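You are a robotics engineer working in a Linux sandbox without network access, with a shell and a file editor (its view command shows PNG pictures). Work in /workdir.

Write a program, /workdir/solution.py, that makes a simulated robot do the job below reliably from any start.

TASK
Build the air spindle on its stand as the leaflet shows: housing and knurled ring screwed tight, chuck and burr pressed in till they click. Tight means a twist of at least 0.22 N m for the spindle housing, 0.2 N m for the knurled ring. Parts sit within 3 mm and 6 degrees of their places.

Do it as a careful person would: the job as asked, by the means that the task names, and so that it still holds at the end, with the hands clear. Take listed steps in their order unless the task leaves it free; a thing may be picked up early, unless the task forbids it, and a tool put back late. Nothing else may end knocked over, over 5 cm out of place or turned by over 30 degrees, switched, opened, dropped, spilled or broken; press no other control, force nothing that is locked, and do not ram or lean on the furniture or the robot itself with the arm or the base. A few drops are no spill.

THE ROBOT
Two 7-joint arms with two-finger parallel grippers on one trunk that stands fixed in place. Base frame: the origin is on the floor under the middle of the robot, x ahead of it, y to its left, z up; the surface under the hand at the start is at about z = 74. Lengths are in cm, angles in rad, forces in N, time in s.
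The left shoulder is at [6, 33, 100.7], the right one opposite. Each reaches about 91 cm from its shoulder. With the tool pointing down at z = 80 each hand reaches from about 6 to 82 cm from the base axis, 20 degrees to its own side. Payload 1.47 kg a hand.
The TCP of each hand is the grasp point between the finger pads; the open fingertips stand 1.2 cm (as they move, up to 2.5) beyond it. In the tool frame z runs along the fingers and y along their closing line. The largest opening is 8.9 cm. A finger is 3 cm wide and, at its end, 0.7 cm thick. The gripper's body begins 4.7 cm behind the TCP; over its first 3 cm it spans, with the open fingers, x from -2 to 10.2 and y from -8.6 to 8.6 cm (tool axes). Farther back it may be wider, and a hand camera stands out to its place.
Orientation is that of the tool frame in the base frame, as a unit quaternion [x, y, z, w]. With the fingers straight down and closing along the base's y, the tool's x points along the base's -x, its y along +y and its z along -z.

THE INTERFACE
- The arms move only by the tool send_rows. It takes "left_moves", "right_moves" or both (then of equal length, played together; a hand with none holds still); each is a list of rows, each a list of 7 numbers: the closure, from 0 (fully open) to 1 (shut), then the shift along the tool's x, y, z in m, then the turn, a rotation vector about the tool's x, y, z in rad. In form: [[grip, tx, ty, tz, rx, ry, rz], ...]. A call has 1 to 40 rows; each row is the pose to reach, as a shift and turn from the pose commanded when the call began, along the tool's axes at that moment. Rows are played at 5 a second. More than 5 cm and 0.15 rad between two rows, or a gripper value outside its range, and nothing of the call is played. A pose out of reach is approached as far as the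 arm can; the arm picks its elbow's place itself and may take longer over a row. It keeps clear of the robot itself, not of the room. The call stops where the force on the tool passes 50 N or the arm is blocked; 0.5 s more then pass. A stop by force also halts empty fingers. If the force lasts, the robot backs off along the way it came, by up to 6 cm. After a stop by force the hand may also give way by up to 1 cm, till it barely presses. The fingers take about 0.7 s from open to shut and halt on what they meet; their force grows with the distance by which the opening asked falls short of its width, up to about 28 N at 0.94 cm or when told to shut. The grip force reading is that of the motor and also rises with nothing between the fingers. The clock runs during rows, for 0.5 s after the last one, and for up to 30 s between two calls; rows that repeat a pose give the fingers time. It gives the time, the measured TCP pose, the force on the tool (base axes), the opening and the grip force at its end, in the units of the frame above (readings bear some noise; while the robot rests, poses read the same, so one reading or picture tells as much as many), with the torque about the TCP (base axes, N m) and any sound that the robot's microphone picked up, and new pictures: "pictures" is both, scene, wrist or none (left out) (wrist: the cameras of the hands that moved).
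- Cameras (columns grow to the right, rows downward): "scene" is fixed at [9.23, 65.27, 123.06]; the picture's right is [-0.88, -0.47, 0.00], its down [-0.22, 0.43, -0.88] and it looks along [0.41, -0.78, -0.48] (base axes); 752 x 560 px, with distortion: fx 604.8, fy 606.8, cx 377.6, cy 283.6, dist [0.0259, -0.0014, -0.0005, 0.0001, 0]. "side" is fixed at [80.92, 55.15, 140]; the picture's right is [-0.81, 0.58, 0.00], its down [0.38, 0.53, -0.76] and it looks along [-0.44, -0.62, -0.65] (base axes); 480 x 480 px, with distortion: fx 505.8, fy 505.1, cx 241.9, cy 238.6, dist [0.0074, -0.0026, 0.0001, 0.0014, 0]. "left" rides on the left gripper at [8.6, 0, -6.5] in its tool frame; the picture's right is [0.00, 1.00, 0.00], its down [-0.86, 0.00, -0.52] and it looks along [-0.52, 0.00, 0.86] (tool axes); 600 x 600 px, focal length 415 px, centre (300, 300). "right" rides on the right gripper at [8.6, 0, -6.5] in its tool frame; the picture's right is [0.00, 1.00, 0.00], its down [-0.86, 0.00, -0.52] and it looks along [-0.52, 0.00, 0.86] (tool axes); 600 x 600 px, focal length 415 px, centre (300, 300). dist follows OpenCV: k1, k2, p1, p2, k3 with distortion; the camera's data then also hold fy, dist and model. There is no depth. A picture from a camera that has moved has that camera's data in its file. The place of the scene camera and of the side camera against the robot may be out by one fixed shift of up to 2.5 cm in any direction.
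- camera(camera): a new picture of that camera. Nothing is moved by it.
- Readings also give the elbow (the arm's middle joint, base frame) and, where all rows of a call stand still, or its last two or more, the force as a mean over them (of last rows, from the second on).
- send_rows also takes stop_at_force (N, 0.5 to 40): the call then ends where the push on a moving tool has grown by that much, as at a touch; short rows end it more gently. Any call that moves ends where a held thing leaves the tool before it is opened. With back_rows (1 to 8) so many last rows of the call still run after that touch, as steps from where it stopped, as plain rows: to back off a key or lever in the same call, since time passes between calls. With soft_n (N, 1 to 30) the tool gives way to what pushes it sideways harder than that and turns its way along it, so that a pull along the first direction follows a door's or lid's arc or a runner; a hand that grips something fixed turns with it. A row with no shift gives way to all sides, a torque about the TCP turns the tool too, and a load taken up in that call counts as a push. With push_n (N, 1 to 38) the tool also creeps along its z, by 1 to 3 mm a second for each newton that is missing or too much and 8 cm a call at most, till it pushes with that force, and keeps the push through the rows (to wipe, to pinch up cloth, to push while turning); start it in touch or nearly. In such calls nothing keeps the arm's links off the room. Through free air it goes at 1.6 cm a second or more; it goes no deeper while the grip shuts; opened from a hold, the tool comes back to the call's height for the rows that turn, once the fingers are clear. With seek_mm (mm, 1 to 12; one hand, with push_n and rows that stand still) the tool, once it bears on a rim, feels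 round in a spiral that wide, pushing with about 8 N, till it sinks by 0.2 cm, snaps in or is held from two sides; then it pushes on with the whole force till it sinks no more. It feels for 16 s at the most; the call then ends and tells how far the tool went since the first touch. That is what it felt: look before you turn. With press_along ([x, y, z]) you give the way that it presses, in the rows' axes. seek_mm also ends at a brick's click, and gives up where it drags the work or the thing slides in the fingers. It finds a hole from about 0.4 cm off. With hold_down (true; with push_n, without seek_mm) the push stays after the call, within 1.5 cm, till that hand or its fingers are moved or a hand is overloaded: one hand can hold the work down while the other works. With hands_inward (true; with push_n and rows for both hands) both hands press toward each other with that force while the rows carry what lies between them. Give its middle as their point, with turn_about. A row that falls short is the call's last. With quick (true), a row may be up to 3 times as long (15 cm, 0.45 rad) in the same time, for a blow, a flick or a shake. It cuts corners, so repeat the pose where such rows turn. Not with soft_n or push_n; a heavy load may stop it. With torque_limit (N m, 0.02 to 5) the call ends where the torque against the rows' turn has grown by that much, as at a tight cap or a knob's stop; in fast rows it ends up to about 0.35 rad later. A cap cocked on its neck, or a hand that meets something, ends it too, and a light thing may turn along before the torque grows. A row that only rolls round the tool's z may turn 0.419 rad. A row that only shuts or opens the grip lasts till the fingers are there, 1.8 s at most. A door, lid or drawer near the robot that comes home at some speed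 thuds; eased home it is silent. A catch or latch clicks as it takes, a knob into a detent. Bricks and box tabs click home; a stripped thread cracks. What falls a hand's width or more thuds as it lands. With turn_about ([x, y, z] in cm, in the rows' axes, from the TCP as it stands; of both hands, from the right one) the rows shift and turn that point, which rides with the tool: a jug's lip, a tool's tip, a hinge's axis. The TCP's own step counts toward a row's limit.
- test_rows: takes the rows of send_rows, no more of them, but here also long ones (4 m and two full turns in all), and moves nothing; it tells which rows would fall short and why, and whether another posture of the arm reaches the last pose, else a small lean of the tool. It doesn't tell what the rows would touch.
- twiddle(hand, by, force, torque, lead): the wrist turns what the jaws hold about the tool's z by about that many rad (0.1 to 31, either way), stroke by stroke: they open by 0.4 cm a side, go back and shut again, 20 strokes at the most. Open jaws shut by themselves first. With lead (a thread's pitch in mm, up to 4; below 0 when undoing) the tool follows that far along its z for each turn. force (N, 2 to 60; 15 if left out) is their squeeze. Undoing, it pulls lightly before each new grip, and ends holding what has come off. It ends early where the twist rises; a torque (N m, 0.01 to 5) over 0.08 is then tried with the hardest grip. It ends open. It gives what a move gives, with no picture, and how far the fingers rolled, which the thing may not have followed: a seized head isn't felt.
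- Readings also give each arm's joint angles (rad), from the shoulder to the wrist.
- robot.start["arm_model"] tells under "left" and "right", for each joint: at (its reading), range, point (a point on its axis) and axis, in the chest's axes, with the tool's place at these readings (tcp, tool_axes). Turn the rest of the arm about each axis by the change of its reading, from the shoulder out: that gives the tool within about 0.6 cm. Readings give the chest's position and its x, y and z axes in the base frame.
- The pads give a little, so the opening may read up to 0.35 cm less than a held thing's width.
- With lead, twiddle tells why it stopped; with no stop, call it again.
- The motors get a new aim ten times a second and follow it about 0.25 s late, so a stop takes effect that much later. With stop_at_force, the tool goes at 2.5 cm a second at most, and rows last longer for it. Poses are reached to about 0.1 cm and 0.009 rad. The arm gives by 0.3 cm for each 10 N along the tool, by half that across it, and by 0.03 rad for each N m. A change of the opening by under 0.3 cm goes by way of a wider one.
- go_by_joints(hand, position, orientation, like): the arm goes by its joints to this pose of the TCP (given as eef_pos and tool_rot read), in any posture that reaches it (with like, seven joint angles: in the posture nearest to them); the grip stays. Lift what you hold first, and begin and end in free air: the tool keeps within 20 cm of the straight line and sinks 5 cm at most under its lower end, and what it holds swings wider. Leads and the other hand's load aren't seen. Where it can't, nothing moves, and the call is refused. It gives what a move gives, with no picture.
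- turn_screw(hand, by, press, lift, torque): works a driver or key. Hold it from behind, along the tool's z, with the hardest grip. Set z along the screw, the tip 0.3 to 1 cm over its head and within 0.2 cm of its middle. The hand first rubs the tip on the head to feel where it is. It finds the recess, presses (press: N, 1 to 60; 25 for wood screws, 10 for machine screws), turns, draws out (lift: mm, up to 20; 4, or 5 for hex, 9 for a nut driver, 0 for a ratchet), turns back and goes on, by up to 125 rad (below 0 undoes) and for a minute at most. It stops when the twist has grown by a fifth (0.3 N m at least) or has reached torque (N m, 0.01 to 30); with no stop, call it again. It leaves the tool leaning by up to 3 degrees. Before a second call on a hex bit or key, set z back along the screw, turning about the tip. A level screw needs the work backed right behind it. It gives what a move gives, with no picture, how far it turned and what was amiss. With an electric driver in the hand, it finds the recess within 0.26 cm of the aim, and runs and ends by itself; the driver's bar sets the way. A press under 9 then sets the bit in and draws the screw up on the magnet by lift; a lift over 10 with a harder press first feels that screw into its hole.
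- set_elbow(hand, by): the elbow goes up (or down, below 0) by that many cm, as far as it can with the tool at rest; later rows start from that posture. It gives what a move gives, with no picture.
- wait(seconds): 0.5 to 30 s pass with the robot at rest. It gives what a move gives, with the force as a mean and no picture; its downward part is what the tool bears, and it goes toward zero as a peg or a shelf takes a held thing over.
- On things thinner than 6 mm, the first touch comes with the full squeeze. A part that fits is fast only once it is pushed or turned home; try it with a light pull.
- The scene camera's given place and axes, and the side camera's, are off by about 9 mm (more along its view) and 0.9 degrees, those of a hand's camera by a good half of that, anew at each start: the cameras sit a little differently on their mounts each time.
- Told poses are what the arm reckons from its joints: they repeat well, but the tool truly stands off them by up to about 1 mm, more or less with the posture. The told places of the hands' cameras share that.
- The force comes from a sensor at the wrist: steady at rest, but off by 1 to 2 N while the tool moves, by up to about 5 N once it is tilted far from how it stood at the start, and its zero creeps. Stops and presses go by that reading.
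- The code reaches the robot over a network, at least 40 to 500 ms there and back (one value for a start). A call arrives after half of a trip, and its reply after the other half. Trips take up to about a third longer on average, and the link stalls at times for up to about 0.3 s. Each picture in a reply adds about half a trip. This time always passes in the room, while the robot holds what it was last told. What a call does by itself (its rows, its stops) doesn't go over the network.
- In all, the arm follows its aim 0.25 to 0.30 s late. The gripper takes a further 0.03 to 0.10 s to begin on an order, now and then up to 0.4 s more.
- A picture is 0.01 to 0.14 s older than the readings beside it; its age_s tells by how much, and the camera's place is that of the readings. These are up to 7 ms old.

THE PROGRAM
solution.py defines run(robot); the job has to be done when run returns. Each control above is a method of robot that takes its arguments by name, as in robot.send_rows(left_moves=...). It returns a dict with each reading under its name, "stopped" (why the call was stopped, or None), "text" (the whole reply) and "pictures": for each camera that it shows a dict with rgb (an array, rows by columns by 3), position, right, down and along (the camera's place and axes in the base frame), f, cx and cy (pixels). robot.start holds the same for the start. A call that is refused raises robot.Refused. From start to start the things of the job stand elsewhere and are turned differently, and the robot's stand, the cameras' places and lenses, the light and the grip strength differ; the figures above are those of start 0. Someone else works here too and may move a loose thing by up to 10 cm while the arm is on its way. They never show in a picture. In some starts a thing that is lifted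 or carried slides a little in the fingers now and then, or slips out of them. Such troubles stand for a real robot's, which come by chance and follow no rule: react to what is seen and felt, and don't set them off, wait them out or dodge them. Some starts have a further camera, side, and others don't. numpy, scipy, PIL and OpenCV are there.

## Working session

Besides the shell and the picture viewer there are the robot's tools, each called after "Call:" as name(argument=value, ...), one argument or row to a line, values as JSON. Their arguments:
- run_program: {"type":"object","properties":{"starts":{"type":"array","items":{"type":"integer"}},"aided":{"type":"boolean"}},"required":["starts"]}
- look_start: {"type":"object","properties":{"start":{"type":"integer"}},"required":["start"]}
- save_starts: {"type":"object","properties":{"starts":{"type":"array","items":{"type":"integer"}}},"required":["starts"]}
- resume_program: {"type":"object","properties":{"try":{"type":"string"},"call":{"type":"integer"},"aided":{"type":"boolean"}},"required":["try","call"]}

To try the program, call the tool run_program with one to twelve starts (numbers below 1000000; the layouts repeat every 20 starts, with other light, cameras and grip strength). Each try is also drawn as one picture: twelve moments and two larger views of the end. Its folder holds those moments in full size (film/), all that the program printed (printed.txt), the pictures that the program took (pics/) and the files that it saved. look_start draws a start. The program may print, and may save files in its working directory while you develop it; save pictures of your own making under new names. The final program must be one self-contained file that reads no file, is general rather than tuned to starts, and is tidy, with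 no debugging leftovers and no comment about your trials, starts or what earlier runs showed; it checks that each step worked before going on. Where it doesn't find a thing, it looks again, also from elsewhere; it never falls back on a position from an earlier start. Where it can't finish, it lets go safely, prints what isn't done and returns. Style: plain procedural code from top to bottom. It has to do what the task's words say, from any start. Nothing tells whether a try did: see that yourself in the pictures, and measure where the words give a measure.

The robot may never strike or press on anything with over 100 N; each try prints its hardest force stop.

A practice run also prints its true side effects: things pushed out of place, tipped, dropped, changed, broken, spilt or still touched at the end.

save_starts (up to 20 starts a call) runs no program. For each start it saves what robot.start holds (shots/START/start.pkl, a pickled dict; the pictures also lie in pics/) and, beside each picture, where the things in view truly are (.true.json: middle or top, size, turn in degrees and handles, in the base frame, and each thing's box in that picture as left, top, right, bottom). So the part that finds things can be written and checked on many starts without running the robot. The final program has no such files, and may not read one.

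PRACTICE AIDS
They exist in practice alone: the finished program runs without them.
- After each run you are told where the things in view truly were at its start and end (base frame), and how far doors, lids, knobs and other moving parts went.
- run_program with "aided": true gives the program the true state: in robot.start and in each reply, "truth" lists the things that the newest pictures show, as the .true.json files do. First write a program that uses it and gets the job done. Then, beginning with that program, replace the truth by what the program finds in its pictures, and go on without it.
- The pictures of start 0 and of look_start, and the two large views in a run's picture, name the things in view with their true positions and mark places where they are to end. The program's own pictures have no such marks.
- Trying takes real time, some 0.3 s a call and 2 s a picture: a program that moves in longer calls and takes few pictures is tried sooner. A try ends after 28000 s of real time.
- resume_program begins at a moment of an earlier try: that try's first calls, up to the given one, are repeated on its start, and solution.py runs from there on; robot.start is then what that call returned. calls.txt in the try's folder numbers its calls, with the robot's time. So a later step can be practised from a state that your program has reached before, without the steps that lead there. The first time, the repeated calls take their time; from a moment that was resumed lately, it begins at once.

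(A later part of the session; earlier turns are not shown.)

```bash
cd /workdir && cat src/20_edges.py src/30_shapes.py
```

```text
# ---------------------------------------------------------------- poses and cameras

def frame(rot=None, pos=(0, 0, 0)):
    """A pose as a 4 x 4 matrix."""
    pose = np.eye(4)
    if rot is not None:
        pose[:3, :3] = rot
    pose[:3, 3] = pos
    return pose


def turn(axis, degrees):
    return Rotation.from_euler(axis, degrees, degrees=True).as_matrix()


def nudge(six):
    """The pose of a shift (three numbers) and a rotation vector (three more)."""
    return frame(cv2.Rodrigues(np.asarray(six[3:6], float))[0], six[:3])


def inverse(pose):
    return frame(pose[:3, :3].T, -pose[:3, :3].T @ pose[:3, 3])


def apply(pose, points):
    return np.asarray(points, float) @ pose[:3, :3].T + pose[:3, 3]


def shifted(pose, x=0.0, y=0.0, z=0.0):
    return frame(pose[:3, :3], pose[:3, 3] + (x, y, z))


def at_height(pose, z):
    return shifted(pose, z=z - pose[2, 3])


def rotvec(rot):
    return Rotation.from_matrix(rot[:3, :3]).as_rotvec()


def unit(vector):
    return np.asarray(vector, float) / np.maximum(norm(vector, axis=-1, keepdims=True), 1e-9)


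def wrap(degrees, period=360.0):
    return (degrees + period / 2) % period - period / 2


def pixels(view, points):
    """Where points given in the camera's frame fall in the picture."""
    return view["f"] * points[..., :2] / np.maximum(points[..., 2:], 0.5) + view["centre"]


def camera_of(view):
    return view["tool"] @ MOUNT @ nudge(mount_error[view["hand"]])


def project(view, points):
    return pixels(view, apply(inverse(camera_of(view)), points))


def on_level(view, uv, z):
    """The points at height z that are seen at the pixels uv."""
    camera = camera_of(view)
    flat = (np.asarray(uv, float) - view["centre"]) / view["f"]
    rays = np.concatenate([flat, np.ones_like(flat[..., :1])], -1) @ camera[:3, :3].T
    return camera[:3, 3] + rays * (z - camera[2, 3]) / np.minimum(rays[..., 2:], -0.05)


def sample(image, uv, smooth=True):
    """The image's values at an array of pixels; zero outside it."""
    grid = np.asarray(uv, np.float32)
    flat = grid if grid.ndim == 3 else grid.reshape(1, -1, 2)
    if flat.size == 0:
        return np.zeros(grid.shape[:-1] + image.shape[2:], image.dtype)
    values = cv2.remap(image, flat, None, cv2.INTER_LINEAR if smooth else cv2.INTER_NEAREST)
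    return values.reshape(grid.shape[:-1] + image.shape[2:])


# ---------------------------------------------------------------- fitting outlines to pictures
# An outline is an array with a point and its tangent in each row.

def circle(radius, z, x=0.0, y=0.0, step=0.12):
    angle = np.linspace(0, 2 * np.pi, int(np.clip(2 * np.pi * radius / step, 20, 96)), endpoint=False)
    cos, sin = np.cos(angle), np.sin(angle)
    return np.stack([x + radius * cos, y + radius * sin, z + 0 * cos, -sin, cos, 0 * cos], 1)


def line(start, end, step=0.12):
    start, end = np.asarray(start, float), np.asarray(end, float)
    count = int(np.clip(norm(end - start) / step, 1, 60))
    share = (np.arange(count)[:, None] + 0.5) / count
    return np.hstack([start + share * (end - start), np.tile(unit(end - start), (count, 1))])


def edges_across(view, uv, normals, reach):
    """Offsets and strengths of the three strongest edges along each normal, within reach pixels."""
    steps = np.arange(-np.ceil(reach) - 2, np.ceil(reach) + 2.1, 1.0)
    along = normals[:, ::-1] * (1, -1)
    colour = sum(sample(view["image"], (uv + k * along)[:, None] + steps[:, None] * normals[:, None])
                 for k in (-1.0, 0.0, 1.0)) / 3
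    slope = norm(colour[:, 2:] - colour[:, :-2], axis=2)
    before, middle, after = slope[:, :-2], slope[:, 1:-1], slope[:, 2:]
    strength = np.where((middle >= before) & (middle > after), middle, 0.0)
    offset = steps[2:-2] + np.clip(0.5 * (after - before) / np.maximum(2 * middle - before - after, 1e-6), -0.5, 0.5)
    best = np.argsort(-strength, axis=1)[:, :3]
    return np.take_along_axis(offset, best, 1), np.take_along_axis(strength, best, 1)


def trace(sight, values):
    """The outline's points that the picture can show: in the object's frame, as pixels, and their normals."""
    view, outline, place, mask = sight
    pose = place(values)
    points = outline(inverse(pose)[:3, 3])
    uv = pixels(view, apply(pose, points[:, :3]))
    normals = unit(pixels(view, apply(pose, points[:, :3] + 0.01 * points[:, 3:])) - uv)[:, ::-1] * (1, -1)
    shown = sample(mask, uv, False) > 0
    return points[shown, :3], uv[shown], normals[shown]


def fit(sights, values, spread, reaches):
    """Adjust the values till the outlines lie on the pictures' edges.

    A sight is (view, outline, place, mask): outline(eye) gives what is visible from a point of the object's
    frame, place(values) the object's pose in the camera's frame, and mask the pixels that may be used.
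    Gives the values and, for each sight, the share of its outline that met an edge.
    """
    prior = np.array(values, float)
    values, spread = prior.copy(), np.asarray(spread, float)
    shares = np.zeros(len(sights))
    for reach in reaches:
        slopes, offsets, strengths, owners = [], [], [], []
        for number, sight in enumerate(sights):
            view, _, place, _ = sight
            points, uv, normals = trace(sight, values)
            if len(points) < 8:
                continue
            moved = [pixels(view, apply(place(values + step), points)) for step in 1e-4 * np.eye(len(values))]
            slopes.append(((np.array(moved) - uv) * normals).sum(2).T / 1e-4)
            offset, strength = edges_across(view, uv, normals, reach)
            offsets.append(offset)
            strengths.append(strength / view["edge_floor"])
            owners.append(np.full(len(points), number))
        if not slopes:
            return values, np.zeros(len(sights))
        slopes, offsets, strengths, owners = map(np.concatenate, (slopes, offsets, strengths, owners))
        trust = np.where(strengths > 1, strengths / (strengths + 3), 0.0)
        change, rows = np.zeros(len(values)), np.arange(len(slopes))
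        for width in np.geomspace(reach * 0.8, max(0.25 * reach, 0.6), 5):
            misses = offsets - (slopes @ change)[:, None]
            weights = trust / (1 + (misses / width) ** 2) ** 2
            choice = weights.argmax(1)
            weight = weights[rows, choice] / (2 * width) ** 2
            change = np.linalg.solve(slopes.T @ (weight[:, None] * slopes) + np.diag(spread ** -2),
                                     slopes.T @ (weight * offsets[rows, choice]) + (prior - values) / spread ** 2)
        values += change
        met = ((np.abs(offsets - (slopes @ change)[:, None]) < 1.0) & (strengths > 1)).any(1)
        shares = np.bincount(owners, met, len(sights)) / np.maximum(np.bincount(owners, None, len(sights)), 1)
    return values, shares


# ---------------------------------------------------------------- shapes of things
# A thing is a dict with its kind and its pose. The origin lies in the middle of its foot, with z upward.

def box_corners(low, high):
    return np.array([(x, y, z) for x in (low[0], high[0]) for y in (low[1], high[1]) for z in (low[2], high[2])], float)


def bounds(kind):
    shape = SHAPES[kind]
    if "size" in shape:
        x, y, z = shape["size"]
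        return np.array([-x / 2, -y / 2, 0]), np.array([x / 2, y / 2, z])
    radius, top = np.max(shape["profile"], axis=0)
    return np.array([-radius, -radius, 0]), np.array([radius, radius, top])


def length_of(kind):
    return bounds(kind)[1][2]


def radius_of(kind):
    return bounds(kind)[1][0]


def middle_of(thing):
    return apply(thing["pose"], (0, 0, length_of(thing["kind"]) / 2))


@functools.cache
def section_of(kind):
    """The section of a round part, drawn at 100 pixels a centimetre and a little too thin."""
    image = np.zeros((1100, 400), np.uint8)
    cv2.fillPoly(image, [np.int32(np.array(SHAPES[kind]["profile"]) * 100 + (0, 50))], 1)
    return cv2.erode(image, np.ones((5, 5), np.uint8))


def inside(kind, points):
    if "size" in SHAPES[kind]:
        low, high = bounds(kind)
        return ((points > low + 0.005) & (points < high - 0.005)).all(-1)
    place = np.stack([np.hypot(points[..., 0], points[..., 1]) * 100, points[..., 2] * 100 + 50], -1)
    return sample(section_of(kind), place, False) > 0


def hidden(kind, points, eye):
    """Which of the points the thing hides from the eye, all in the thing's frame."""
    rays = unit(eye - points).astype(np.float32)
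    return inside(kind, points.astype(np.float32)[:, None] + rays[:, None] * RAY_STEPS).any(1)


@functools.cache
def rims_of(kind, step):
    """The edges of a thing that are the same from all sides."""
    shape = SHAPES[kind]
    if "size" in shape:
        corners = box_corners(*bounds(kind))
        rounded = corners - (kind == "vane") * np.sign(corners - corners.mean(0)) * (0.05, 0, 0.05)
        rims = [line(*(rounded if a ^ b == 2 else corners)[[a, b]], step / 3 if kind == "vane" and a ^ b == 2 else step)
                for a in range(8) for b in range(a) if a ^ b in (1, 2, 4)]
    else:
        rims = [circle(radius, z, step=step) for radius, z in shape["profile"] if radius > 0]
    if kind == "base":
        rims += [circle(0.473, 4.9, x, y, step) for x, y in PISTON_BORES]
    if kind == "slots":
        slot = np.array([(1.67, 0.2, 4.67), (0.67, 0.2, 4.67), (0.67, -0.2, 4.67), (1.67, -0.2, 4.67)])
        rims += [line(*slot[k:k + 2] @ turn("z", yaw), 0.04) for k in range(3) for yaw in range(0, 360, 90)]
    return np.vstack(rims)


def outline_of(kind, eye, step=0.12):
    """The rims and flanks of a thing that show from a point of its own frame."""
    pieces = [rims_of(kind, step)]
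    profile = SHAPES[kind].get("profile", [])
    bearing, distance = np.arctan2(eye[1], eye[0]), max(np.hypot(eye[0], eye[1]), 1e-6)
    for (r0, z0), (r1, z1) in zip(profile, profile[1:]):
        cosine = (r0 + (r1 - r0) / (z1 - z0) * (eye[2] - z0)) / distance if z1 - z0 > 0.15 else 1.0
        if abs(cosine) < 1:
            for angle in (bearing + np.arccos(cosine), bearing - np.arccos(cosine)):
                cos, sin = np.cos(angle), np.sin(angle)
                pieces.append(line((r0 * cos, r0 * sin, z0), (r1 * cos, r1 * sin, z1), step))
    points = np.vstack(pieces)
    return points[~hidden(kind, points[:, :3], eye)]


@functools.cache
def skin_of(kind, step):
    """Points all over the thing's surface."""
    shape = SHAPES[kind]
    if "size" in shape:
        low, high = bounds(kind)
        grid = np.stack(np.meshgrid(*[np.linspace(a, b, int(np.ceil((b - a) / step)) + 1)
                                      for a, b in zip(low, high)]), -1).reshape(-1, 3)
        return grid[~inside(kind, grid)]
    corners = np.array(shape["profile"], float)
    rings = [point for a, b in zip(corners, np.roll(corners, -1, 0)) if a[0] + b[0] > 0
             for point in np.linspace(a, b, int(np.ceil(norm(b - a) / step)), endpoint=False)]
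    return np.vstack([circle(radius, z, step=step)[:, :3] for radius, z in rings])


def lumps_of(kind):
    """Convex lumps, as clouds of points, that together cover the thing."""
    profile = SHAPES[kind].get("profile")
    if profile is None:
        return [box_corners(*bounds(kind))]
    return [np.vstack([circle(*a, step=0.5), circle(*b, step=0.5)])[:, :3]
            for a, b in zip(profile, profile[1:]) if b[1] - a[1] > 0.15]


def shadow(view, lumps, margin=0):
    """The pixels covered by convex lumps that are given in the base frame."""
    mask = np.zeros(view["image"].shape[:2], np.uint8)
    for lump in lumps:
        hull = cv2.convexHull(np.int32(np.clip(project(view, lump), -3000, 3000) * 8))
        cv2.fillConvexPoly(mask, hull, 1, shift=3)
        if margin:
            cv2.polylines(mask, [hull], True, 1, 2 * margin, shift=3)
    return mask


def shadow_of(view, things, margin=0):
    return shadow(view, [apply(thing["pose"], lump) for thing in things for lump in lumps_of(thing["kind"])], margin)


def tip_reach(gap):
    """How far the fingertips stand beyond the TCP: the fingers swing on parallel links."""
    return np.sqrt(5.5 ** 2 - (gap / 2 - 0.9) ** 2) - 3.0


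def finger_outline(gap):
    """The straight edges of both fingers that stand against the background in the hand's own camera."""
    edges = [((1.55, 0.27, -0.115), (1.55, 0.62, -0.115), 0.025), ((1.15, 0.011, -0.097), (-1.15, 0.011, -0.097), 0.09),
             ((-1.414, 0.011, -0.45), (-1.414, 0.011, -2.9), 0.1), ((1.649, 0.69, -0.4), (1.649, 0.69, -1.4), 0.07),
             ((0.845, 1.39, -1.6), (0.845, 1.39, -3.2), 0.09)]
    one = np.vstack([line(*edge) for edge in edges]) + (0, gap / 2, tip_reach(gap) - 0.1, 0, 0, 0)
    return np.vstack([one, one * (1, -1, 1, 1, -1, 1)])


def finger_lumps(gap):
    half, tip = gap / 2, tip_reach(gap)
    joint = box_corners((-1.6, half + 0.2, tip - 5.2), (1.6, half + 1.75, tip - 3.5))
    lumps = [box_corners((-1.45, half, tip - 3.9), (1.45, half + 0.2, tip - 0.1)),
             box_corners((-1.6, half + 0.2, tip - 3.9), (1.6, half + 0.7, tip)),
             box_corners((-0.9, half + 0.7, tip - 3.9), (0.9, half + 1.4, tip - 1.1)),
             np.vstack([joint, box_corners((-1.6, half + 2.6, -8.0), (1.6, half + 4.9, -6.4))])]
    return lumps + [lump * (1, -1, 1) for lump in lumps]
```

```bash
cd /workdir && cat src/40_find.py
```

```text
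# ---------------------------------------------------------------- finding things

def make_view(hand, picture, gap):
    """A hand camera's picture with what is drawn from it: edges, their directions and colours."""
    axes = Rotation.from_matrix(np.array([picture["right"], picture["down"], picture["along"]]).T).as_matrix()
    image = cv2.GaussianBlur(np.asarray(picture["rgb"], np.float32), (0, 0), 0.7)
    view = dict(hand=hand, gap=gap, image=image, f=picture["f"], centre=np.array([picture["cx"], picture["cy"]]) - 0.5,
                tool=frame(axes, picture["position"]) @ inverse(MOUNT))
    dx, dy = cv2.Sobel(image, -1, 1, 0, scale=0.25), cv2.Sobel(image, -1, 0, 1, scale=0.25)
    xx, yy, xy = (cv2.transform(product, np.ones((1, 3))) for product in (dx * dx, dy * dy, dx * dy))
    view["edge_floor"] = 3.0 + 2.2 * np.sqrt(np.median((xx + yy)[::5, ::5]))
    grain = np.dstack([xx - yy, 2 * xy]) / (xx + yy + np.float32(2 * view["edge_floor"] ** 2))[..., None]
    view["grain"] = cv2.GaussianBlur(grain, (0, 0), 1.6)[::2, ::2].copy()
    view["whole"] = np.pad(np.ones(np.subtract(image.shape[:2], 8), np.uint8), 4)
    mask_fingers(view)

    logs = np.log(cv2.GaussianBlur(image, (0, 0), 0.7) + 8)
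    tint = cv2.transform(logs, np.array([[1, -1, 0], [0, 1, -1], [0.5, 0.3, 0.2]]))
    plain = tint[::4, ::4][((xx + yy < view["edge_floor"] ** 2) & (view["free"] > 0))[::4, ::4]]
    usual = bench_tint.get(hand, np.median(plain, axis=0))
    alike = plain[(np.abs(plain - usual) < (0.06, 0.07, 0.7)).all(1)]
    view["bench"] = np.median(alike, axis=0) if len(alike) > 500 else usual
    view["colours"] = np.zeros(image.shape[:2], np.uint16)
    for colour, ranges in [*COLOURS.items(), ("brass", GLARING_BRASS)]:
        low, high = np.array(ranges, float).T + view["bench"]
        view["colours"] |= (cv2.inRange(tint, low, high) > 0).astype(np.uint16) << list(COLOURS).index(colour)
    return view


def mask_fingers(view):
    view["free"] = view["whole"] & ~shadow(view, [apply(view["tool"], lump) for lump in finger_lumps(view["gap"])], 3)


def coloured(view, colour):
    return (view["colours"] >> list(COLOURS).index(colour)).astype(np.uint8) & view["free"]


def calibrate(hand, views):
    """Find how the hand's camera sits on its mount from where it sees the fingers."""
    def place(values):
        return inverse(MOUNT @ nudge(values))

    sights = [(view, lambda eye, gap=view["gap"]: finger_outline(gap), place, view["whole"]) for view in views]
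    shifts = np.mgrid[-1.8:1.81:0.15, -1.8:1.81:0.15, -2.6:2.61:0.2].reshape(3, -1).T
    contrast = 0
    for sight in sights[-2:]:
        points, _, normals = (array[::4] for array in trace(sight, np.zeros(6)))
        uv = pixels(sight[0], apply(inverse(MOUNT), points) - shifts[:, None])
        grey = np.minimum(sight[0]["image"].mean(2), 70)
        contrast = contrast + np.abs(sample(grey, uv + 4 * normals) - sample(grey, uv - 4 * normals)).mean(1)
    mount_error[hand], shares = fit(sights, [*shifts[contrast.argmax()], 0, 0, 0], [1, 1, 1, 0.02, 0.02, 0.02],
                                    (8, 5, 3, 2, 2))
    for view in views:
        mask_fingers(view)
    return shares.max() > 0.7


def in_the_way(thing, eye, others):
    """Those of the others that may hide some of the thing from the eye."""
    middle, found = middle_of(thing), []
    for other in others:
        if other is not thing and other["kind"] != "leaflet":
            ray = apply(inverse(other["pose"]), middle + np.linspace(0, 15, 16)[:, None] * unit(eye - middle))
            low, high = bounds(other["kind"])
            size = max(radius_of(thing["kind"]), length_of(thing["kind"]) / 2)
            if norm(ray - np.clip(ray, low, high), axis=1).min() < size:
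                found.append(other)
    return found


def seen_outline(thing, eye, others, step):
    """The thing's outline in the base frame, less what the others hide."""
    pose = thing["pose"]
    local = outline_of(thing["kind"], apply(inverse(pose), eye), step)
    points = np.hstack([apply(pose, local[:, :3]), local[:, 3:] @ pose[:3, :3].T])
    for other in in_the_way(thing, eye, others):
        back = inverse(other["pose"])
        points = points[~hidden(other["kind"], apply(back, points[:, :3]), apply(back, eye))]
    return points


def spacing(view, thing):
    return 0.12 if norm(camera_of(view)[:3, 3] - middle_of(thing)) < 24 or radius_of(thing["kind"]) < 1 else 0.3


def correction(things, views, spread, reaches, others):
    """The motion that takes the things, all together, onto the pictures' edges, and the share of their outline that met one.

    spread tells how far they may shift along the base's axes, and turn about them through the first one's middle.
    """
    pivot = frame(pos=middle_of(things[0]))
    sights = []
    for view in views:
        camera = camera_of(view)
        outline = np.vstack([seen_outline(thing, camera[:3, 3], others, spacing(view, thing)) for thing in things])
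        sights.append((view, lambda eye, outline=outline - (*pivot[:3, 3], 0, 0, 0): outline,
                       lambda values, base=inverse(camera) @ pivot: base @ nudge(values), view["free"]))
    values, shares = fit(sights, np.zeros(6), np.maximum(spread, 1e-5), reaches)
    return pivot @ nudge(values) @ inverse(pivot), shares.mean()


def refine(thing, views, spread, reaches=(5, 3, 2), others=None):
    motion, share = correction([thing], views, spread, reaches, fixtures + loose + built if others is None else others)
    return dict(thing, pose=motion @ thing["pose"], share=share)


def sweep(thing, views, shifts, others=()):
    """The thing at that one of the shifts where its outline runs best along the pictures' edges."""
    total = np.zeros(len(shifts))
    for view in views:
        points = seen_outline(thing, camera_of(view)[:3, 3], others, spacing(view, thing))
        points = points[::len(points) // 120 + 1]
        if len(points):
            nx, ny = unit(project(view, points[:, :3] + 0.01 * points[:, 3:]) - project(view, points[:, :3])).T
            uv = project(view, points[:, :3] + shifts[:, None])
            along = (sample(view["grain"], uv / 2) * np.stack([ny * ny - nx * nx, -2 * nx * ny], 1)).sum(2)
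            total += (along * sample(view["free"], uv, False)).mean(1) / len(views)
    return dict(thing, pose=shifted(thing["pose"], *shifts[total.argmax()]), score=total.max())


def grid(reach, step, heights=(0.0,)):
    side = np.arange(-reach, reach + step / 2, step)
    return np.stack(np.meshgrid(side, side, heights), -1).reshape(-1, 3)


def colour_match(thing, views):
    """From 0 to 1: how well the thing's colour fills its place in the pictures and ends there."""
    matches = []
    for view in views:
        body, colour = shadow_of(view, [thing]), coloured(view, SHAPES[thing["kind"]]["colour"])
        around = shadow_of(view, [thing], 6) & ~shadow_of(view, [thing], 3) & view["free"]
        filled = cv2.countNonZero(body & colour) / max(cv2.countNonZero(body & view["free"]), 1)
        spilt = cv2.countNonZero(around & colour) / max(cv2.countNonZero(around), 1)
        matches.append(min(1.0, filled / SHAPES[thing["kind"]].get("filled", 0.6)) * (1 - spilt))
    return np.mean(matches)


def views_of(point, views, count=2):
    """The views that show the point best."""
    around = np.asarray(point) + grid(1.5, 1.5)
    usable = [view for view in views if sample(view["free"], project(view, around), False).all()]

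    def badness(view):
        eye = camera_of(view)[:3, 3]
        tall = [thing for thing in loose + built if length_of(thing["kind"]) > 4 and norm(middle_of(thing) - point) > 3]
        covered = sum(hidden(thing["kind"], apply(inverse(thing["pose"]), around),
                             apply(inverse(thing["pose"]), eye)).mean() for thing in tall)
        return norm(eye - point) + 100 * covered

    usable.sort(key=badness)
    return [view for view in usable[:count] if badness(view) < badness(usable[0]) + 30]


@functools.cache
def resting_poses(kind):
    """The poses in which the thing can rest on the bench, its middle over the origin; the upright ones first."""
    middle = np.array([0, 0, length_of(kind) / 2])
    if "size" in SHAPES[kind]:
        leans = [np.eye(3)] + [turn("x", 90), turn("y", 90)] * (kind in COUNTS)
        rots = [turn("z", yaw) @ lean for lean in leans for yaw in range(0, 180, 10)]
    else:
        half = np.array(SHAPES[kind]["profile"], np.float32) - (0, middle[2])
        hull = cv2.convexHull(np.float32(np.vstack([half, half * (-1, 1)])))[:, 0]
        rots = [np.eye(3)]
        for a, b in zip(hull, np.roll(hull, -1, 0)):
            foot = a + (b - a) * -(a @ (b - a)) / ((b - a) @ (b - a))
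            tilt = np.degrees(np.arctan2(foot[0], -foot[1]))
            if norm(b - a) > 1.4 and (foot - a) @ (b - foot) > 0:
                if 5 < tilt < 175:
                    rots += [turn("z", yaw) @ turn("y", tilt) for yaw in range(0, 180 if kind in REVERSIBLE else 360, 15)]
                elif abs(tilt) >= 175 and kind not in REVERSIBLE:
                    rots.append(turn("y", 180))
    skin = skin_of(kind, 0.3) - middle
    return [frame(rot, (0, 0, -(skin @ rot[2]).min()) - rot @ middle) for rot in rots]


def upright(thing):
    return thing["pose"][2, 2] > 0.97


def levels_near(point, margin):
    """The heights of the bench and of the flat tops of known things at a place."""
    levels = {BENCH_Z}
    for thing in fixtures + loose + built:
        high, profile = bounds(thing["kind"])[1], SHAPES[thing["kind"]].get("profile")
        local = apply(inverse(thing["pose"]), point)[:2]
        if upright(thing) and high[0] > 1 and (np.abs(local) < high[:2] + margin).all():
            tops = [high[2]] if profile is None else [
                z0 for (r0, z0), (r1, z1) in zip(profile, profile[1:])
                if abs(z1 - z0) < 0.05 and r1 < r0 and r1 - margin < norm(local) < r0 + margin]
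            levels |= {round(thing["pose"][2, 3] + top, 1) for top in tops}
    return levels


def spots_of(kind, views):
    """Patches of the kind's colour that nothing known explains, each as a place low on the bench and the way to the eye."""
    colour, spots = SHAPES[kind]["colour"], []
    known = [thing for thing in fixtures + loose + built
             if SHAPES[thing["kind"]]["colour"] == colour or thing["kind"] == "leaflet"]
    for view in views:
        _, labels, stats, _ = cv2.connectedComponentsWithStats(cv2.erode(coloured(view, "bench"), np.ones((5, 5))))
        bench = np.zeros_like(view["free"])
        if len(stats) > 1:
            widest = np.uint8(labels == 1 + stats[1:, cv2.CC_STAT_AREA].argmax())
            cv2.fillConvexPoly(bench, cv2.convexHull(cv2.findNonZero(widest)), 1)
        mask = coloured(view, colour) & bench & ~shadow_of(view, known, 3)
        mask = cv2.morphologyEx(mask, cv2.MORPH_OPEN, np.ones((2, 2), np.uint8))
        mask = cv2.morphologyEx(mask, cv2.MORPH_CLOSE, np.ones((7, 7), np.uint8))
        _, _, stats, centres = cv2.connectedComponentsWithStats(mask)
        sides, eye = np.sort(np.subtract(*bounds(kind)[::-1])), camera_of(view)[:3, 3]
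        for count, centre in zip(stats[1:, cv2.CC_STAT_AREA], centres[1:]):
            spot = on_level(view, centre, BENCH_Z + min(length_of(kind) / 2, radius_of(kind) * 1.5))
            area = count * (norm(eye - spot) / view["f"]) ** 2
            if 0.1 * sides[0] * sides[2] < area < 10 * sides[1] * sides[2] and norm(eye - spot) < 70:
                spots.append((abs(np.log(area / (0.8 * sides[1] * sides[2]))), spot, (eye - spot) / (eye - spot)[2]))
    apart = []
    for _, spot, ray in sorted(spots, key=lambda entry: entry[0]):
        if all(norm(spot - other) > 0.8 for other, _ in apart):
            apart.append((spot, ray))
    return apart[:8 + 3 * COUNTS.get(kind, 2)]


def judged(thing, views, spread, reaches=(4, 2)):
    thing = refine(thing, views, spread, reaches)
    return dict(thing, score=thing["share"] * colour_match(thing, views))


def best_at(kind, spot, poses, views, ray=(0, 0, 1)):
    """The likeliest of the poses for a thing of this kind near the spot, or on something higher up the ray."""
    reach = min(0.6 + 0.7 * max(radius_of(kind), length_of(kind) / 2), 2.8)
    levels = {BENCH_Z}
    if kind in COUNTS and radius_of(kind) < 1.5:
        levels |= {level for up in range(1, 14) for level in levels_near(spot + np.multiply(up, ray), 0.9)
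                   if abs(level - BENCH_Z - up) < 0.8}
    tries = []
    for level in levels:
        shifts = grid(reach, 0.2 if reach > 1.5 else 0.15) + np.multiply(level - BENCH_Z, ray)
        tries += [dict(sweep(dict(kind=kind, pose=shifted(pose, *spot[:2], BENCH_Z)), views, shifts), level=level)
                  for pose in poses]
    tries.sort(key=lambda thing: -thing["score"])
    tries = [thing for thing in tries[:12] if thing["level"] in levels_near(middle_of(thing), 0.3)] or tries
    reversed_ones = [thing for thing in tries[3:] if thing["pose"][:3, 2] @ tries[0]["pose"][:3, 2] < -0.8]
    spread = (1, 1, 0.03 if kind in COUNTS else 0.3, 0, 0, 0.2 * (len(poses) > 1))
    return max((judged(thing, views, spread, (5, 3, 2)) for thing in tries[:3] + reversed_ones[:2]),
               key=lambda thing: merit(thing) - clashes(thing))


def clashes(thing):
    """Whether the thing would share its room with a known one, or lies where a closer look has shown none."""
    if any(thing["kind"] == other["kind"] and norm(middle_of(thing) - middle_of(other)) < 1 for other in mistaken):
        return thing["score"] < CERTAIN
    for other in fixtures + loose + built:
        apart = norm(middle_of(thing) - middle_of(other))
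        if thing["kind"] == other["kind"] and apart < 1.8 * radius_of(thing["kind"]):
            return True
        if apart < 14:
            points = apply(inverse(other["pose"]) @ thing["pose"], skin_of(thing["kind"], 0.3))
            if inside(other["kind"], points).mean() > (0.6 if "rack" in other["kind"] else 0.1):
                return True
    return False


def merit(thing):
    """A thing's score, with the benefit of the doubt for one that stands the right way up."""
    return thing["score"] * (1.0 if upright(thing) else 0.8 if thing["pose"][2, 2] < -0.97 else 0.95)


def rack_places(kind):
    """The poses in which things of this kind stand in their rack."""
    rack, slots, height = RACK_SLOTS.get(kind, (None, (), 0))
    return [thing["pose"] @ frame(pos=(0, y, BENCH_Z + height - thing["pose"][2, 3]))
            for thing in fixtures if thing["kind"] == rack for y in slots]


def find(kind, count, views, known, least=LIKELY):
    """Add up to count things of this kind from the pictures to the known list."""
    def accept(score):
        for thing in sorted(candidates, key=merit, reverse=True):
            if len(found) < count and thing["score"] > score and not clashes(thing):
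                found.append(thing)
                known.append(thing)

    found, candidates = [], []
    for thing in [dict(kind=kind, pose=pose) for pose in rack_places(kind)]:
        if near := views_of(middle_of(thing), views):
            candidates.append(judged(thing, near, (0.1, 0.1, 0, 0, 0, 0)))
    accept(SURE)
    for standing in (True, False):
        poses = [pose for pose in resting_poses(kind) if (pose[2, 2] > 0.99) == standing]
        if poses and len(found) < count and (standing or kind in COUNTS):
            for spot, ray in spots_of(kind, views):
                if near := views_of(spot, views):
                    candidates.append(best_at(kind, spot, poses, near, ray))
            accept(CERTAIN if kind == "piston" and standing else SURE)
    accept(least)
    return found


def forget(part):
    loose[:] = [thing for thing in loose if thing is not part]


def gone(thing, view):
    """Whether the picture shows bare bench where the thing should be."""
    eye = camera_of(view)[:3, 3]
    if norm(eye - middle_of(thing)) > 45 or not sample(view["free"], project(view, middle_of(thing)[None]), False)[0]:
        return False
    others = in_the_way(thing, eye, fixtures + loose + built) + [in_hand(hand) for hand in held]
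    body = shadow_of(view, [thing])
    shown = body & view["free"] & ~shadow_of(view, others, 2)
    if cv2.countNonZero(shown) < max(0.3 * cv2.countNonZero(body), 60):
        return False
    bare = cv2.countNonZero(shown & coloured(view, "bench")) / cv2.countNonZero(shown)
    return bare > 0.4 and refine(thing, [view], (0.2, 0.2, 0, 0, 0, 0), (4, 2))["share"] < 0.2


def review(view):
    """Follow up the loose parts that have left their places. Tells whether there were any."""
    moved = [thing for thing in loose if gone(thing, view)]
    for thing in moved:
        forget(thing)
        lost.append(thing)
        dbg("GONE", thing["kind"], middle_of(thing))
    return bool(moved)


def with_slots(rotor, view, others):
    """The rotor turned about its axis so that its x runs along one of the slots in the picture."""
    turned = [dict(kind="slots", pose=rotor["pose"] @ frame(turn("z", yaw))) for yaw in range(-45, 45, 3)]
    best = max((sweep(thing, [view], grid(0.1, 0.1), others) for thing in turned), key=lambda thing: thing["score"])
    return dict(refine(best, [view], (0.1, 0.1, 0, 0, 0, 0.1), (4, 3, 2, 2), others), kind="rotor")


def find_leaflet(views, stand):
    """The leaflet leans back behind the stand: find where the bench's colour ends round its border."""
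    rim = np.vstack([line((0, -21, 0), (0, 21, 0), 1.0), line((0, 21, 0), (0, 21, 12), 1.0),
                     line((0, -21, 12), (0, -21, 0), 1.0)])
    inward = np.cross((1, 0, 0), rim[:, 3:]) * 0.6
    maps = [np.float32(2.0 * coloured(view, "bench") - view["free"]) for view in views]
    best = (-np.inf, 0, stand[:3, 3] + (20, 0, 0.2))
    for yaws, shifts in ((np.arange(-30, 31, 4), grid(16, 0.8) * (0.5, 1, 1)), (np.arange(-3, 3.1, 0.5), grid(1, 0.2))):
        _, middle_yaw, middle = best
        for yaw in middle_yaw + yaws:
            pose, total = frame(turn("z", yaw) @ turn("y", 30), middle), 0
            for view, bench in zip(views, maps):
                outer, inner = (sample(bench, project(view, apply(pose, rim[:, :3] + side * inward) + shifts[:, None]))
                                for side in (-1, 1))
                total = total + (np.maximum(outer, 0) * np.maximum(-inner, 0)).sum(1)
            if total.max() > best[0]:
                best = (total.max(), yaw, middle + shifts[total.argmax()])
    return dict(kind="leaflet", pose=frame(turn("z", best[1]) @ turn("y", 30), best[2]), score=best[0] / len(rim))
```

```bash
cd /workdir && cat src/50_move.py src/60_survey.py
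```

```text
# ---------------------------------------------------------------- moving the arms

class Trouble(Exception):
    """A step did not go as it should."""


def note(reply):
    readings.update({name: value for name, value in reply.items() if name != "pictures"})
    sounds.update(sound for sound in ("snap", "click") if sound in str(reply.get("heard")))
    for hand in HANDS:
        tool[hand] = frame(Rotation.from_quat(reply[hand + "_tool_rot"]).as_matrix(), reply[hand + "_eef_pos"])
    return reply


def gap_of(hand):
    return readings[hand + "_finger_gap"]


def pointing(yaw, lean=0.0):
    """The tool's axes: fingers down and the camera toward the robot, leant toward the camera, then turned."""
    return turn("z", yaw) @ turn("y", -lean) @ DOWN


def yaw_of(pose):
    return np.degrees(np.arctan2(-pose[0, 1], pose[1, 1]))


def to_wrist(hand, pose):
    return pose[:3, 3] - WRIST_LENGTH * pose[:3, 2] - (6, 33 * HANDS[hand], 100.7)


def arm_heading(hand, pose):
    x, y, _ = to_wrist(hand, pose)
    return np.degrees(np.arctan2(y, x))


def roll_of(hand, pose):
    """Roughly the last joint's angle, in degrees from one end of its range."""
    return (yaw_of(pose) - arm_heading(hand, pose)) % 360


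def stretch(hand, pose):
    """How far the wrist's middle joint is from the shoulder."""
    x, y, z = to_wrist(hand, pose) @ pose[:3, :3]
    return np.hypot(np.hypot(x, y) - WRIST_OFFSET, z)


def reachable(hand, pose):
    """Whether the arm gets there with its camera clear of the trunk and of the other hand's resting place."""
    x, y, _ = apply(pose, MOUNT[:3, 3])
    return (14 < stretch(hand, pose) < ARM_REACH and 20 < roll_of(hand, pose) < 340
            and (x > 19 or abs(y) > 28) and HANDS[hand] * pose[1, 3] > -28)


def between(start, end, share):
    swing = Rotation.from_rotvec(share * rotvec(inverse(start) @ end)).as_matrix()
    return frame(start[:3, :3] @ swing, start[:3, 3] + share * (end[:3, 3] - start[:3, 3]))


def steps_to(start, end, step=4.5):
    count = int(max(norm(end[:3, 3] - start[:3, 3]) / step, norm(rotvec(inverse(start) @ end)) / 0.145)) + 1
    return [between(start, end, (k + 1) / count) for k in range(count)]


def rows_of(hand, poses):
    relative = [inverse(tool[hand]) @ pose for pose in poses]
    return [[float(closure[hand]), *(pose[:3, 3] / 100).tolist(), *rotvec(pose).tolist()] for pose in relative]


def play(robot, hand, poses, **options):
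    """Lead the tool through the poses, one a row. Tells why the arm stopped, or None."""
    for first in range(0, len(poses), 40):
        if first:
            tool[hand] = poses[first - 1]
        reply = note(robot.send_rows(**{hand + "_moves": rows_of(hand, poses[first:first + 40])}, **options))
        if reply["stopped"]:
            return reply["stopped"]
    return None


def move(robot, hand, pose, step=4.5, **options):
    return play(robot, hand, steps_to(tool[hand], pose, step), **options)


def feel(robot, hand, poses, force):
    """Lead the tool slowly through the poses till it meets something. Tells whether it did."""
    stopped = play(robot, hand, poses, stop_at_force=force)
    if stopped and "as much as was asked" not in stopped:
        raise Trouble(stopped)
    return bool(stopped)


def set_gap(robot, hand, gap):
    closure[hand] = np.clip(1 - gap / OPEN_GAP, 0, 1)
    note(robot.send_rows(**{hand + "_moves": [[float(closure[hand])] + [0.0] * 6]}))
    return gap_of(hand)


def stay(robot, hand, rows, **options):
    return note(robot.send_rows(**{hand + "_moves": [[float(closure[hand])] + [0.0] * 6] * rows}, **options))


def look(robot, hand):
    view = make_view(hand, robot.camera(camera=hand)["pictures"][hand], gap_of(hand))
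    tool[hand] = view["tool"]
    return view


def hand_boxes(gap):
    """The hand as boxes in the tool's frame with y taken without sign: finger, links, body, camera, wrist."""
    half, tip = gap / 2, tip_reach(gap)
    return np.array([
        [(-1.6, half, tip - 4), (1.6, half + 0.7, tip)], [(-0.9, half, tip - 4), (0.9, half + 1.4, tip - 1.1)],
        [(-1.6, half, -5), (1.6, half + 2.2, tip - 3.5)], [(-1.7, half, -9), (1.7, half + 3.4, tip - 5.2)],
        [(-1.7, 0, -9.5), (1.7, half + 5, -4.7)], [(-3, 0, -17), (3, 5.4, -4.7)], [(3, 0, -13), (10.3, 1.8, -4.6)],
        [(-6.2, 0, -13), (0, 3, -8.4)], [(-4.6, 0, -31), (4.6, 4.6, -11)]])


def distance_to(boxes, points):
    outside = np.maximum(np.maximum(boxes[:, :1] - points, points - boxes[:, 1:]), 0)
    return np.sqrt((outside * outside).sum(2).min(1, initial=400.0))


def clearance(pose, gap, points, load=None):
    """How near the hand and what it holds come to the points. The hand's bulk is given more room than its fingers."""
    local = apply(inverse(pose), points)
    local = local[(np.hypot(local[:, 0], local[:, 1]) < 13) & (local[:, 2] < 15)]
    folded = np.float32(local[local[:, 2] < 5])
    folded[:, 1] = np.abs(folded[:, 1])
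    nearest = (distance_to(np.float32(hand_boxes(gap)), folded) - (0, 0, 0.1, 0.3, 0.3, 0.3, 0.5, 0.5, 1)).min()
    if load:
        inner = apply(inverse(load["grip"]), local)
        nearest = min(nearest, distance_to(np.array([bounds(load["kind"])]), inner)[0])
    return nearest


def obstacles(near, radius=22.0, without=()):
    """Points on everything known within the radius of a place."""
    things = [thing for thing in fixtures + loose + built if not any(thing is other for other in without)]
    points = np.vstack([apply(thing["pose"], skin_of(thing["kind"], 1.0 if thing["kind"] == "leaflet" else 0.45))
                        for thing in things] + [np.zeros((0, 3))])
    return points[norm(points[:, :2] - near[:2], axis=1) < radius]


def lowest_of(pose, gap, load=None):
    """The height of the lowest point of the fingers, and that of the rest of the hand or of what it holds."""
    lows = [apply(pose, box_corners(low * (1, 0, 1) - high * (0, 1, 0), high))[:, 2].min() for low, high in hand_boxes(gap)]
    if load:
        lows.append(apply(pose @ load["grip"], skin_of(load["kind"], 0.45))[:, 2].min())
    return min(lows[:3]), min(lows[3:])


def swing(hand, start, end, step):
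    """Poses from start to end that turn the hand the way its last joint allows."""
    joint = np.degrees(readings[hand + "_joint angles"][6]) * HANDS[hand] + 180
    roll = joint + wrap(roll_of(hand, start) - joint)
    yaw = roll_of(hand, end) - roll + wrap(arm_heading(hand, end) - arm_heading(hand, start))
    unturned = frame(turn("z", -yaw) @ end[:3, :3], end[:3, 3])
    angle = np.hypot(np.radians(yaw), norm(rotvec(inverse(start) @ unturned)))
    count = int(max(norm(end[:3, 3] - start[:3, 3]) / step, angle / 0.14)) + 1
    poses = [between(start, unturned, (k + 1) / count) for k in range(count)]
    return [frame(turn("z", yaw * (k + 1) / count) @ pose[:3, :3], pose[:3, 3]) for k, pose in enumerate(poses)]


def travel(robot, hand, goal, gap=None):
    """Go to the goal over all that is in the way: with a load no higher than needed. An empty hand may change its gap."""
    start, load = tool[hand], held.get(hand)
    points = obstacles((start[:3, 3] + goal[:3, 3]) / 2, norm(start[:2, 3] - goal[:2, 3]) / 2 + 20)[::2]
    width = max(gap_of(hand), gap or 0)
    solid = load or dict(kind="ring", grip=frame(pos=(0, 0, 1)))
    way = [start] + swing(hand, start, goal, 3.3 if load else 4.5)
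    heights = []
    for before, after in zip(way, way[1:]):
        poses = [between(before, after, share) for share in (0, 0.5, 1)]
        height = BENCH_Z + (2.5 if load else TALLEST) + max(pose[2, 3] - min(lowest_of(pose, width, load)) for pose in poses)
        height = max(height, min(start[2, 3], goal[2, 3]) if load else min(before[2, 3], after[2, 3]))
        while height < BENCH_Z + 35 and min(clearance(at_height(pose, height), width, points, solid) for pose in poses) < 1.3:
            height += 0.5
        heights.append(height)
    heights = np.minimum(np.maximum.accumulate(heights), np.maximum.accumulate(heights[::-1])[::-1])
    corners = np.maximum(np.r_[start[2, 3], heights], np.r_[heights, goal[2, 3]])
    slope = np.arange(len(corners))
    corners = (corners - 3.3 * np.abs(slope - slope[:, None])).max(1)
    way = [at_height(pose, height) for pose, height in zip(way, corners)]
    rise = steps_to(start, way[0], 2.0) + way[:1] if corners[0] > start[2, 3] + 0.2 else []
    if gap is not None:
        if rise and abs(gap - gap_of(hand)) > 0.3:
            check(play(robot, hand, rise))
            tool[hand], rise = rise[-1], []
        closure[hand] = np.clip(1 - gap / OPEN_GAP, 0, 1)
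    across = [pose for before, after in zip(way, way[1:]) for pose in steps_to(before, after, 4.8)]
    check(play(robot, hand, rise + across + way[-1:] + steps_to(way[-1], goal, 3.0)))
    if norm(tool[hand][:3, 3] - goal[:3, 3]) > 0.8 or norm(rotvec(inverse(tool[hand]) @ goal)) > 0.06:
        raise Trouble("the arm fell short of its goal")


def check(stopped):
    if stopped:
        raise Trouble(stopped)


def park(robot, hand):
    """Take the hand to its own side, out of the other's way."""
    side = HANDS[hand]
    if norm(tool[hand][:3, 3] - (32, 52 * side, 98)) > 2:
        roll = np.clip(roll_of(hand, tool[hand]), 60, 300)
        travel(robot, hand, frame(pointing(roll + 36 * side), (32, 52 * side, 98)))


def other_hand(hand):
    return "left" if hand == "right" else "right"


# ---------------------------------------------------------------- looking over the bench

def look_down_on(robot, hand, x, y, height):
    """A picture from straight above a place."""
    axes = pointing(90 * HANDS[hand], -31)
    travel(robot, hand, frame(axes, (x, y, BENCH_Z + height) - axes @ MOUNT[:3, 3]), OPEN_GAP)
    return look(robot, hand)


def overview(robot, middle, offset):
    """Pictures of the whole bench round its middle, by both hands."""
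    views = []
    for hand, side in HANDS.items():
        park(robot, other_hand(hand))
        for x, y in ((-10, 29), (8, 27), (0, 6)):
            views.append(look_down_on(robot, hand, min(middle[0] + x + offset, 68), middle[1] + side * (y + offset), 38))
    return views


def find_fixtures(views):
    if not find("stand", 1, views, fixtures):
        raise Trouble("the stand is nowhere to be seen")
    stand = frame(turn("z", wrap(yaw_of(fixtures[0]["pose"]), 180)), (*fixtures[0]["pose"][:2, 3], BENCH_Z))
    fixtures[:] = [dict(kind="stand", pose=stand), dict(kind="base", pose=stand)]
    fixtures.append(dict(kind="fitting", pose=stand @ frame(turn("y", 90), (3.0, 0, 2.7))))
    find("long rack", 2, views, fixtures)
    find("short rack", 1, views, fixtures)
    fixtures.append(find_leaflet(views, stand))


def survey(robot, offset):
    """Calibrate the cameras and find the fixtures and all parts."""
    first = [make_view(hand, robot.start["pictures"][hand], robot.start[hand + "_finger_gap"]) for hand in HANDS]
    for view in first:
        calibrate(view["hand"], [view])
    fixtures.clear()
    stands = find("stand", 1, first, [])
    views = overview(robot, stands[0]["pose"][:2, 3] if stands else (52, 0), offset)
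    for hand in HANDS:
        own = [view for view in first + views if view["hand"] == hand]
        if not calibrate(hand, own):
            raise Trouble(f"the {hand} camera does not show its fingers clearly")
        bench_tint[hand] = np.median([view["bench"] for view in own], axis=0)
    find_fixtures(views)
    for kind, count in COUNTS.items():
        missing = count - len(find(kind, count, views + first, loose))
        lost.extend(dict(kind=kind, pose=fixtures[0]["pose"]) for _ in range(missing))
    dbg("SURVEY", len(fixtures), len(loose), [t["kind"] for t in loose if not upright(t)], [t["kind"] for t in lost])


def search(robot, thing):
    """Look for a lost part: round the place where it was last seen, then over the whole bench."""
    kind, last, stand = thing["kind"], middle_of(thing)[:2], fixtures[0]["pose"][:2, 3]
    places = sorted((stand + (x, y) for x in (-11, 11) for y in (-32, -11, 11, 32)), key=lambda place: norm(place - last))
    views = []
    for number, place in enumerate([last - 3, last + 5] + places):
        x, y = np.clip(place, (32, -44), (min(68, stand[0] + 14), 44))
        hand = "left" if (y if number > 1 else last[1]) > 0 else "right"
        park(robot, other_hand(hand))
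        views.append(look_down_on(robot, hand, x, y, max(38 if number > 1 else 31, top_of_work() - BENCH_Z + 17)))
        if number and find(kind, 1, views, loose, SURE if number <= len(places) else LIKELY):
            dbg("FOUND", kind, middle_of(loose[-1]), "up %.2f score %.2f" % (loose[-1]["pose"][2, 2], loose[-1]["score"]))
            return
    mistaken.clear()
    raise Trouble(f"the {kind} is nowhere to be seen")
```

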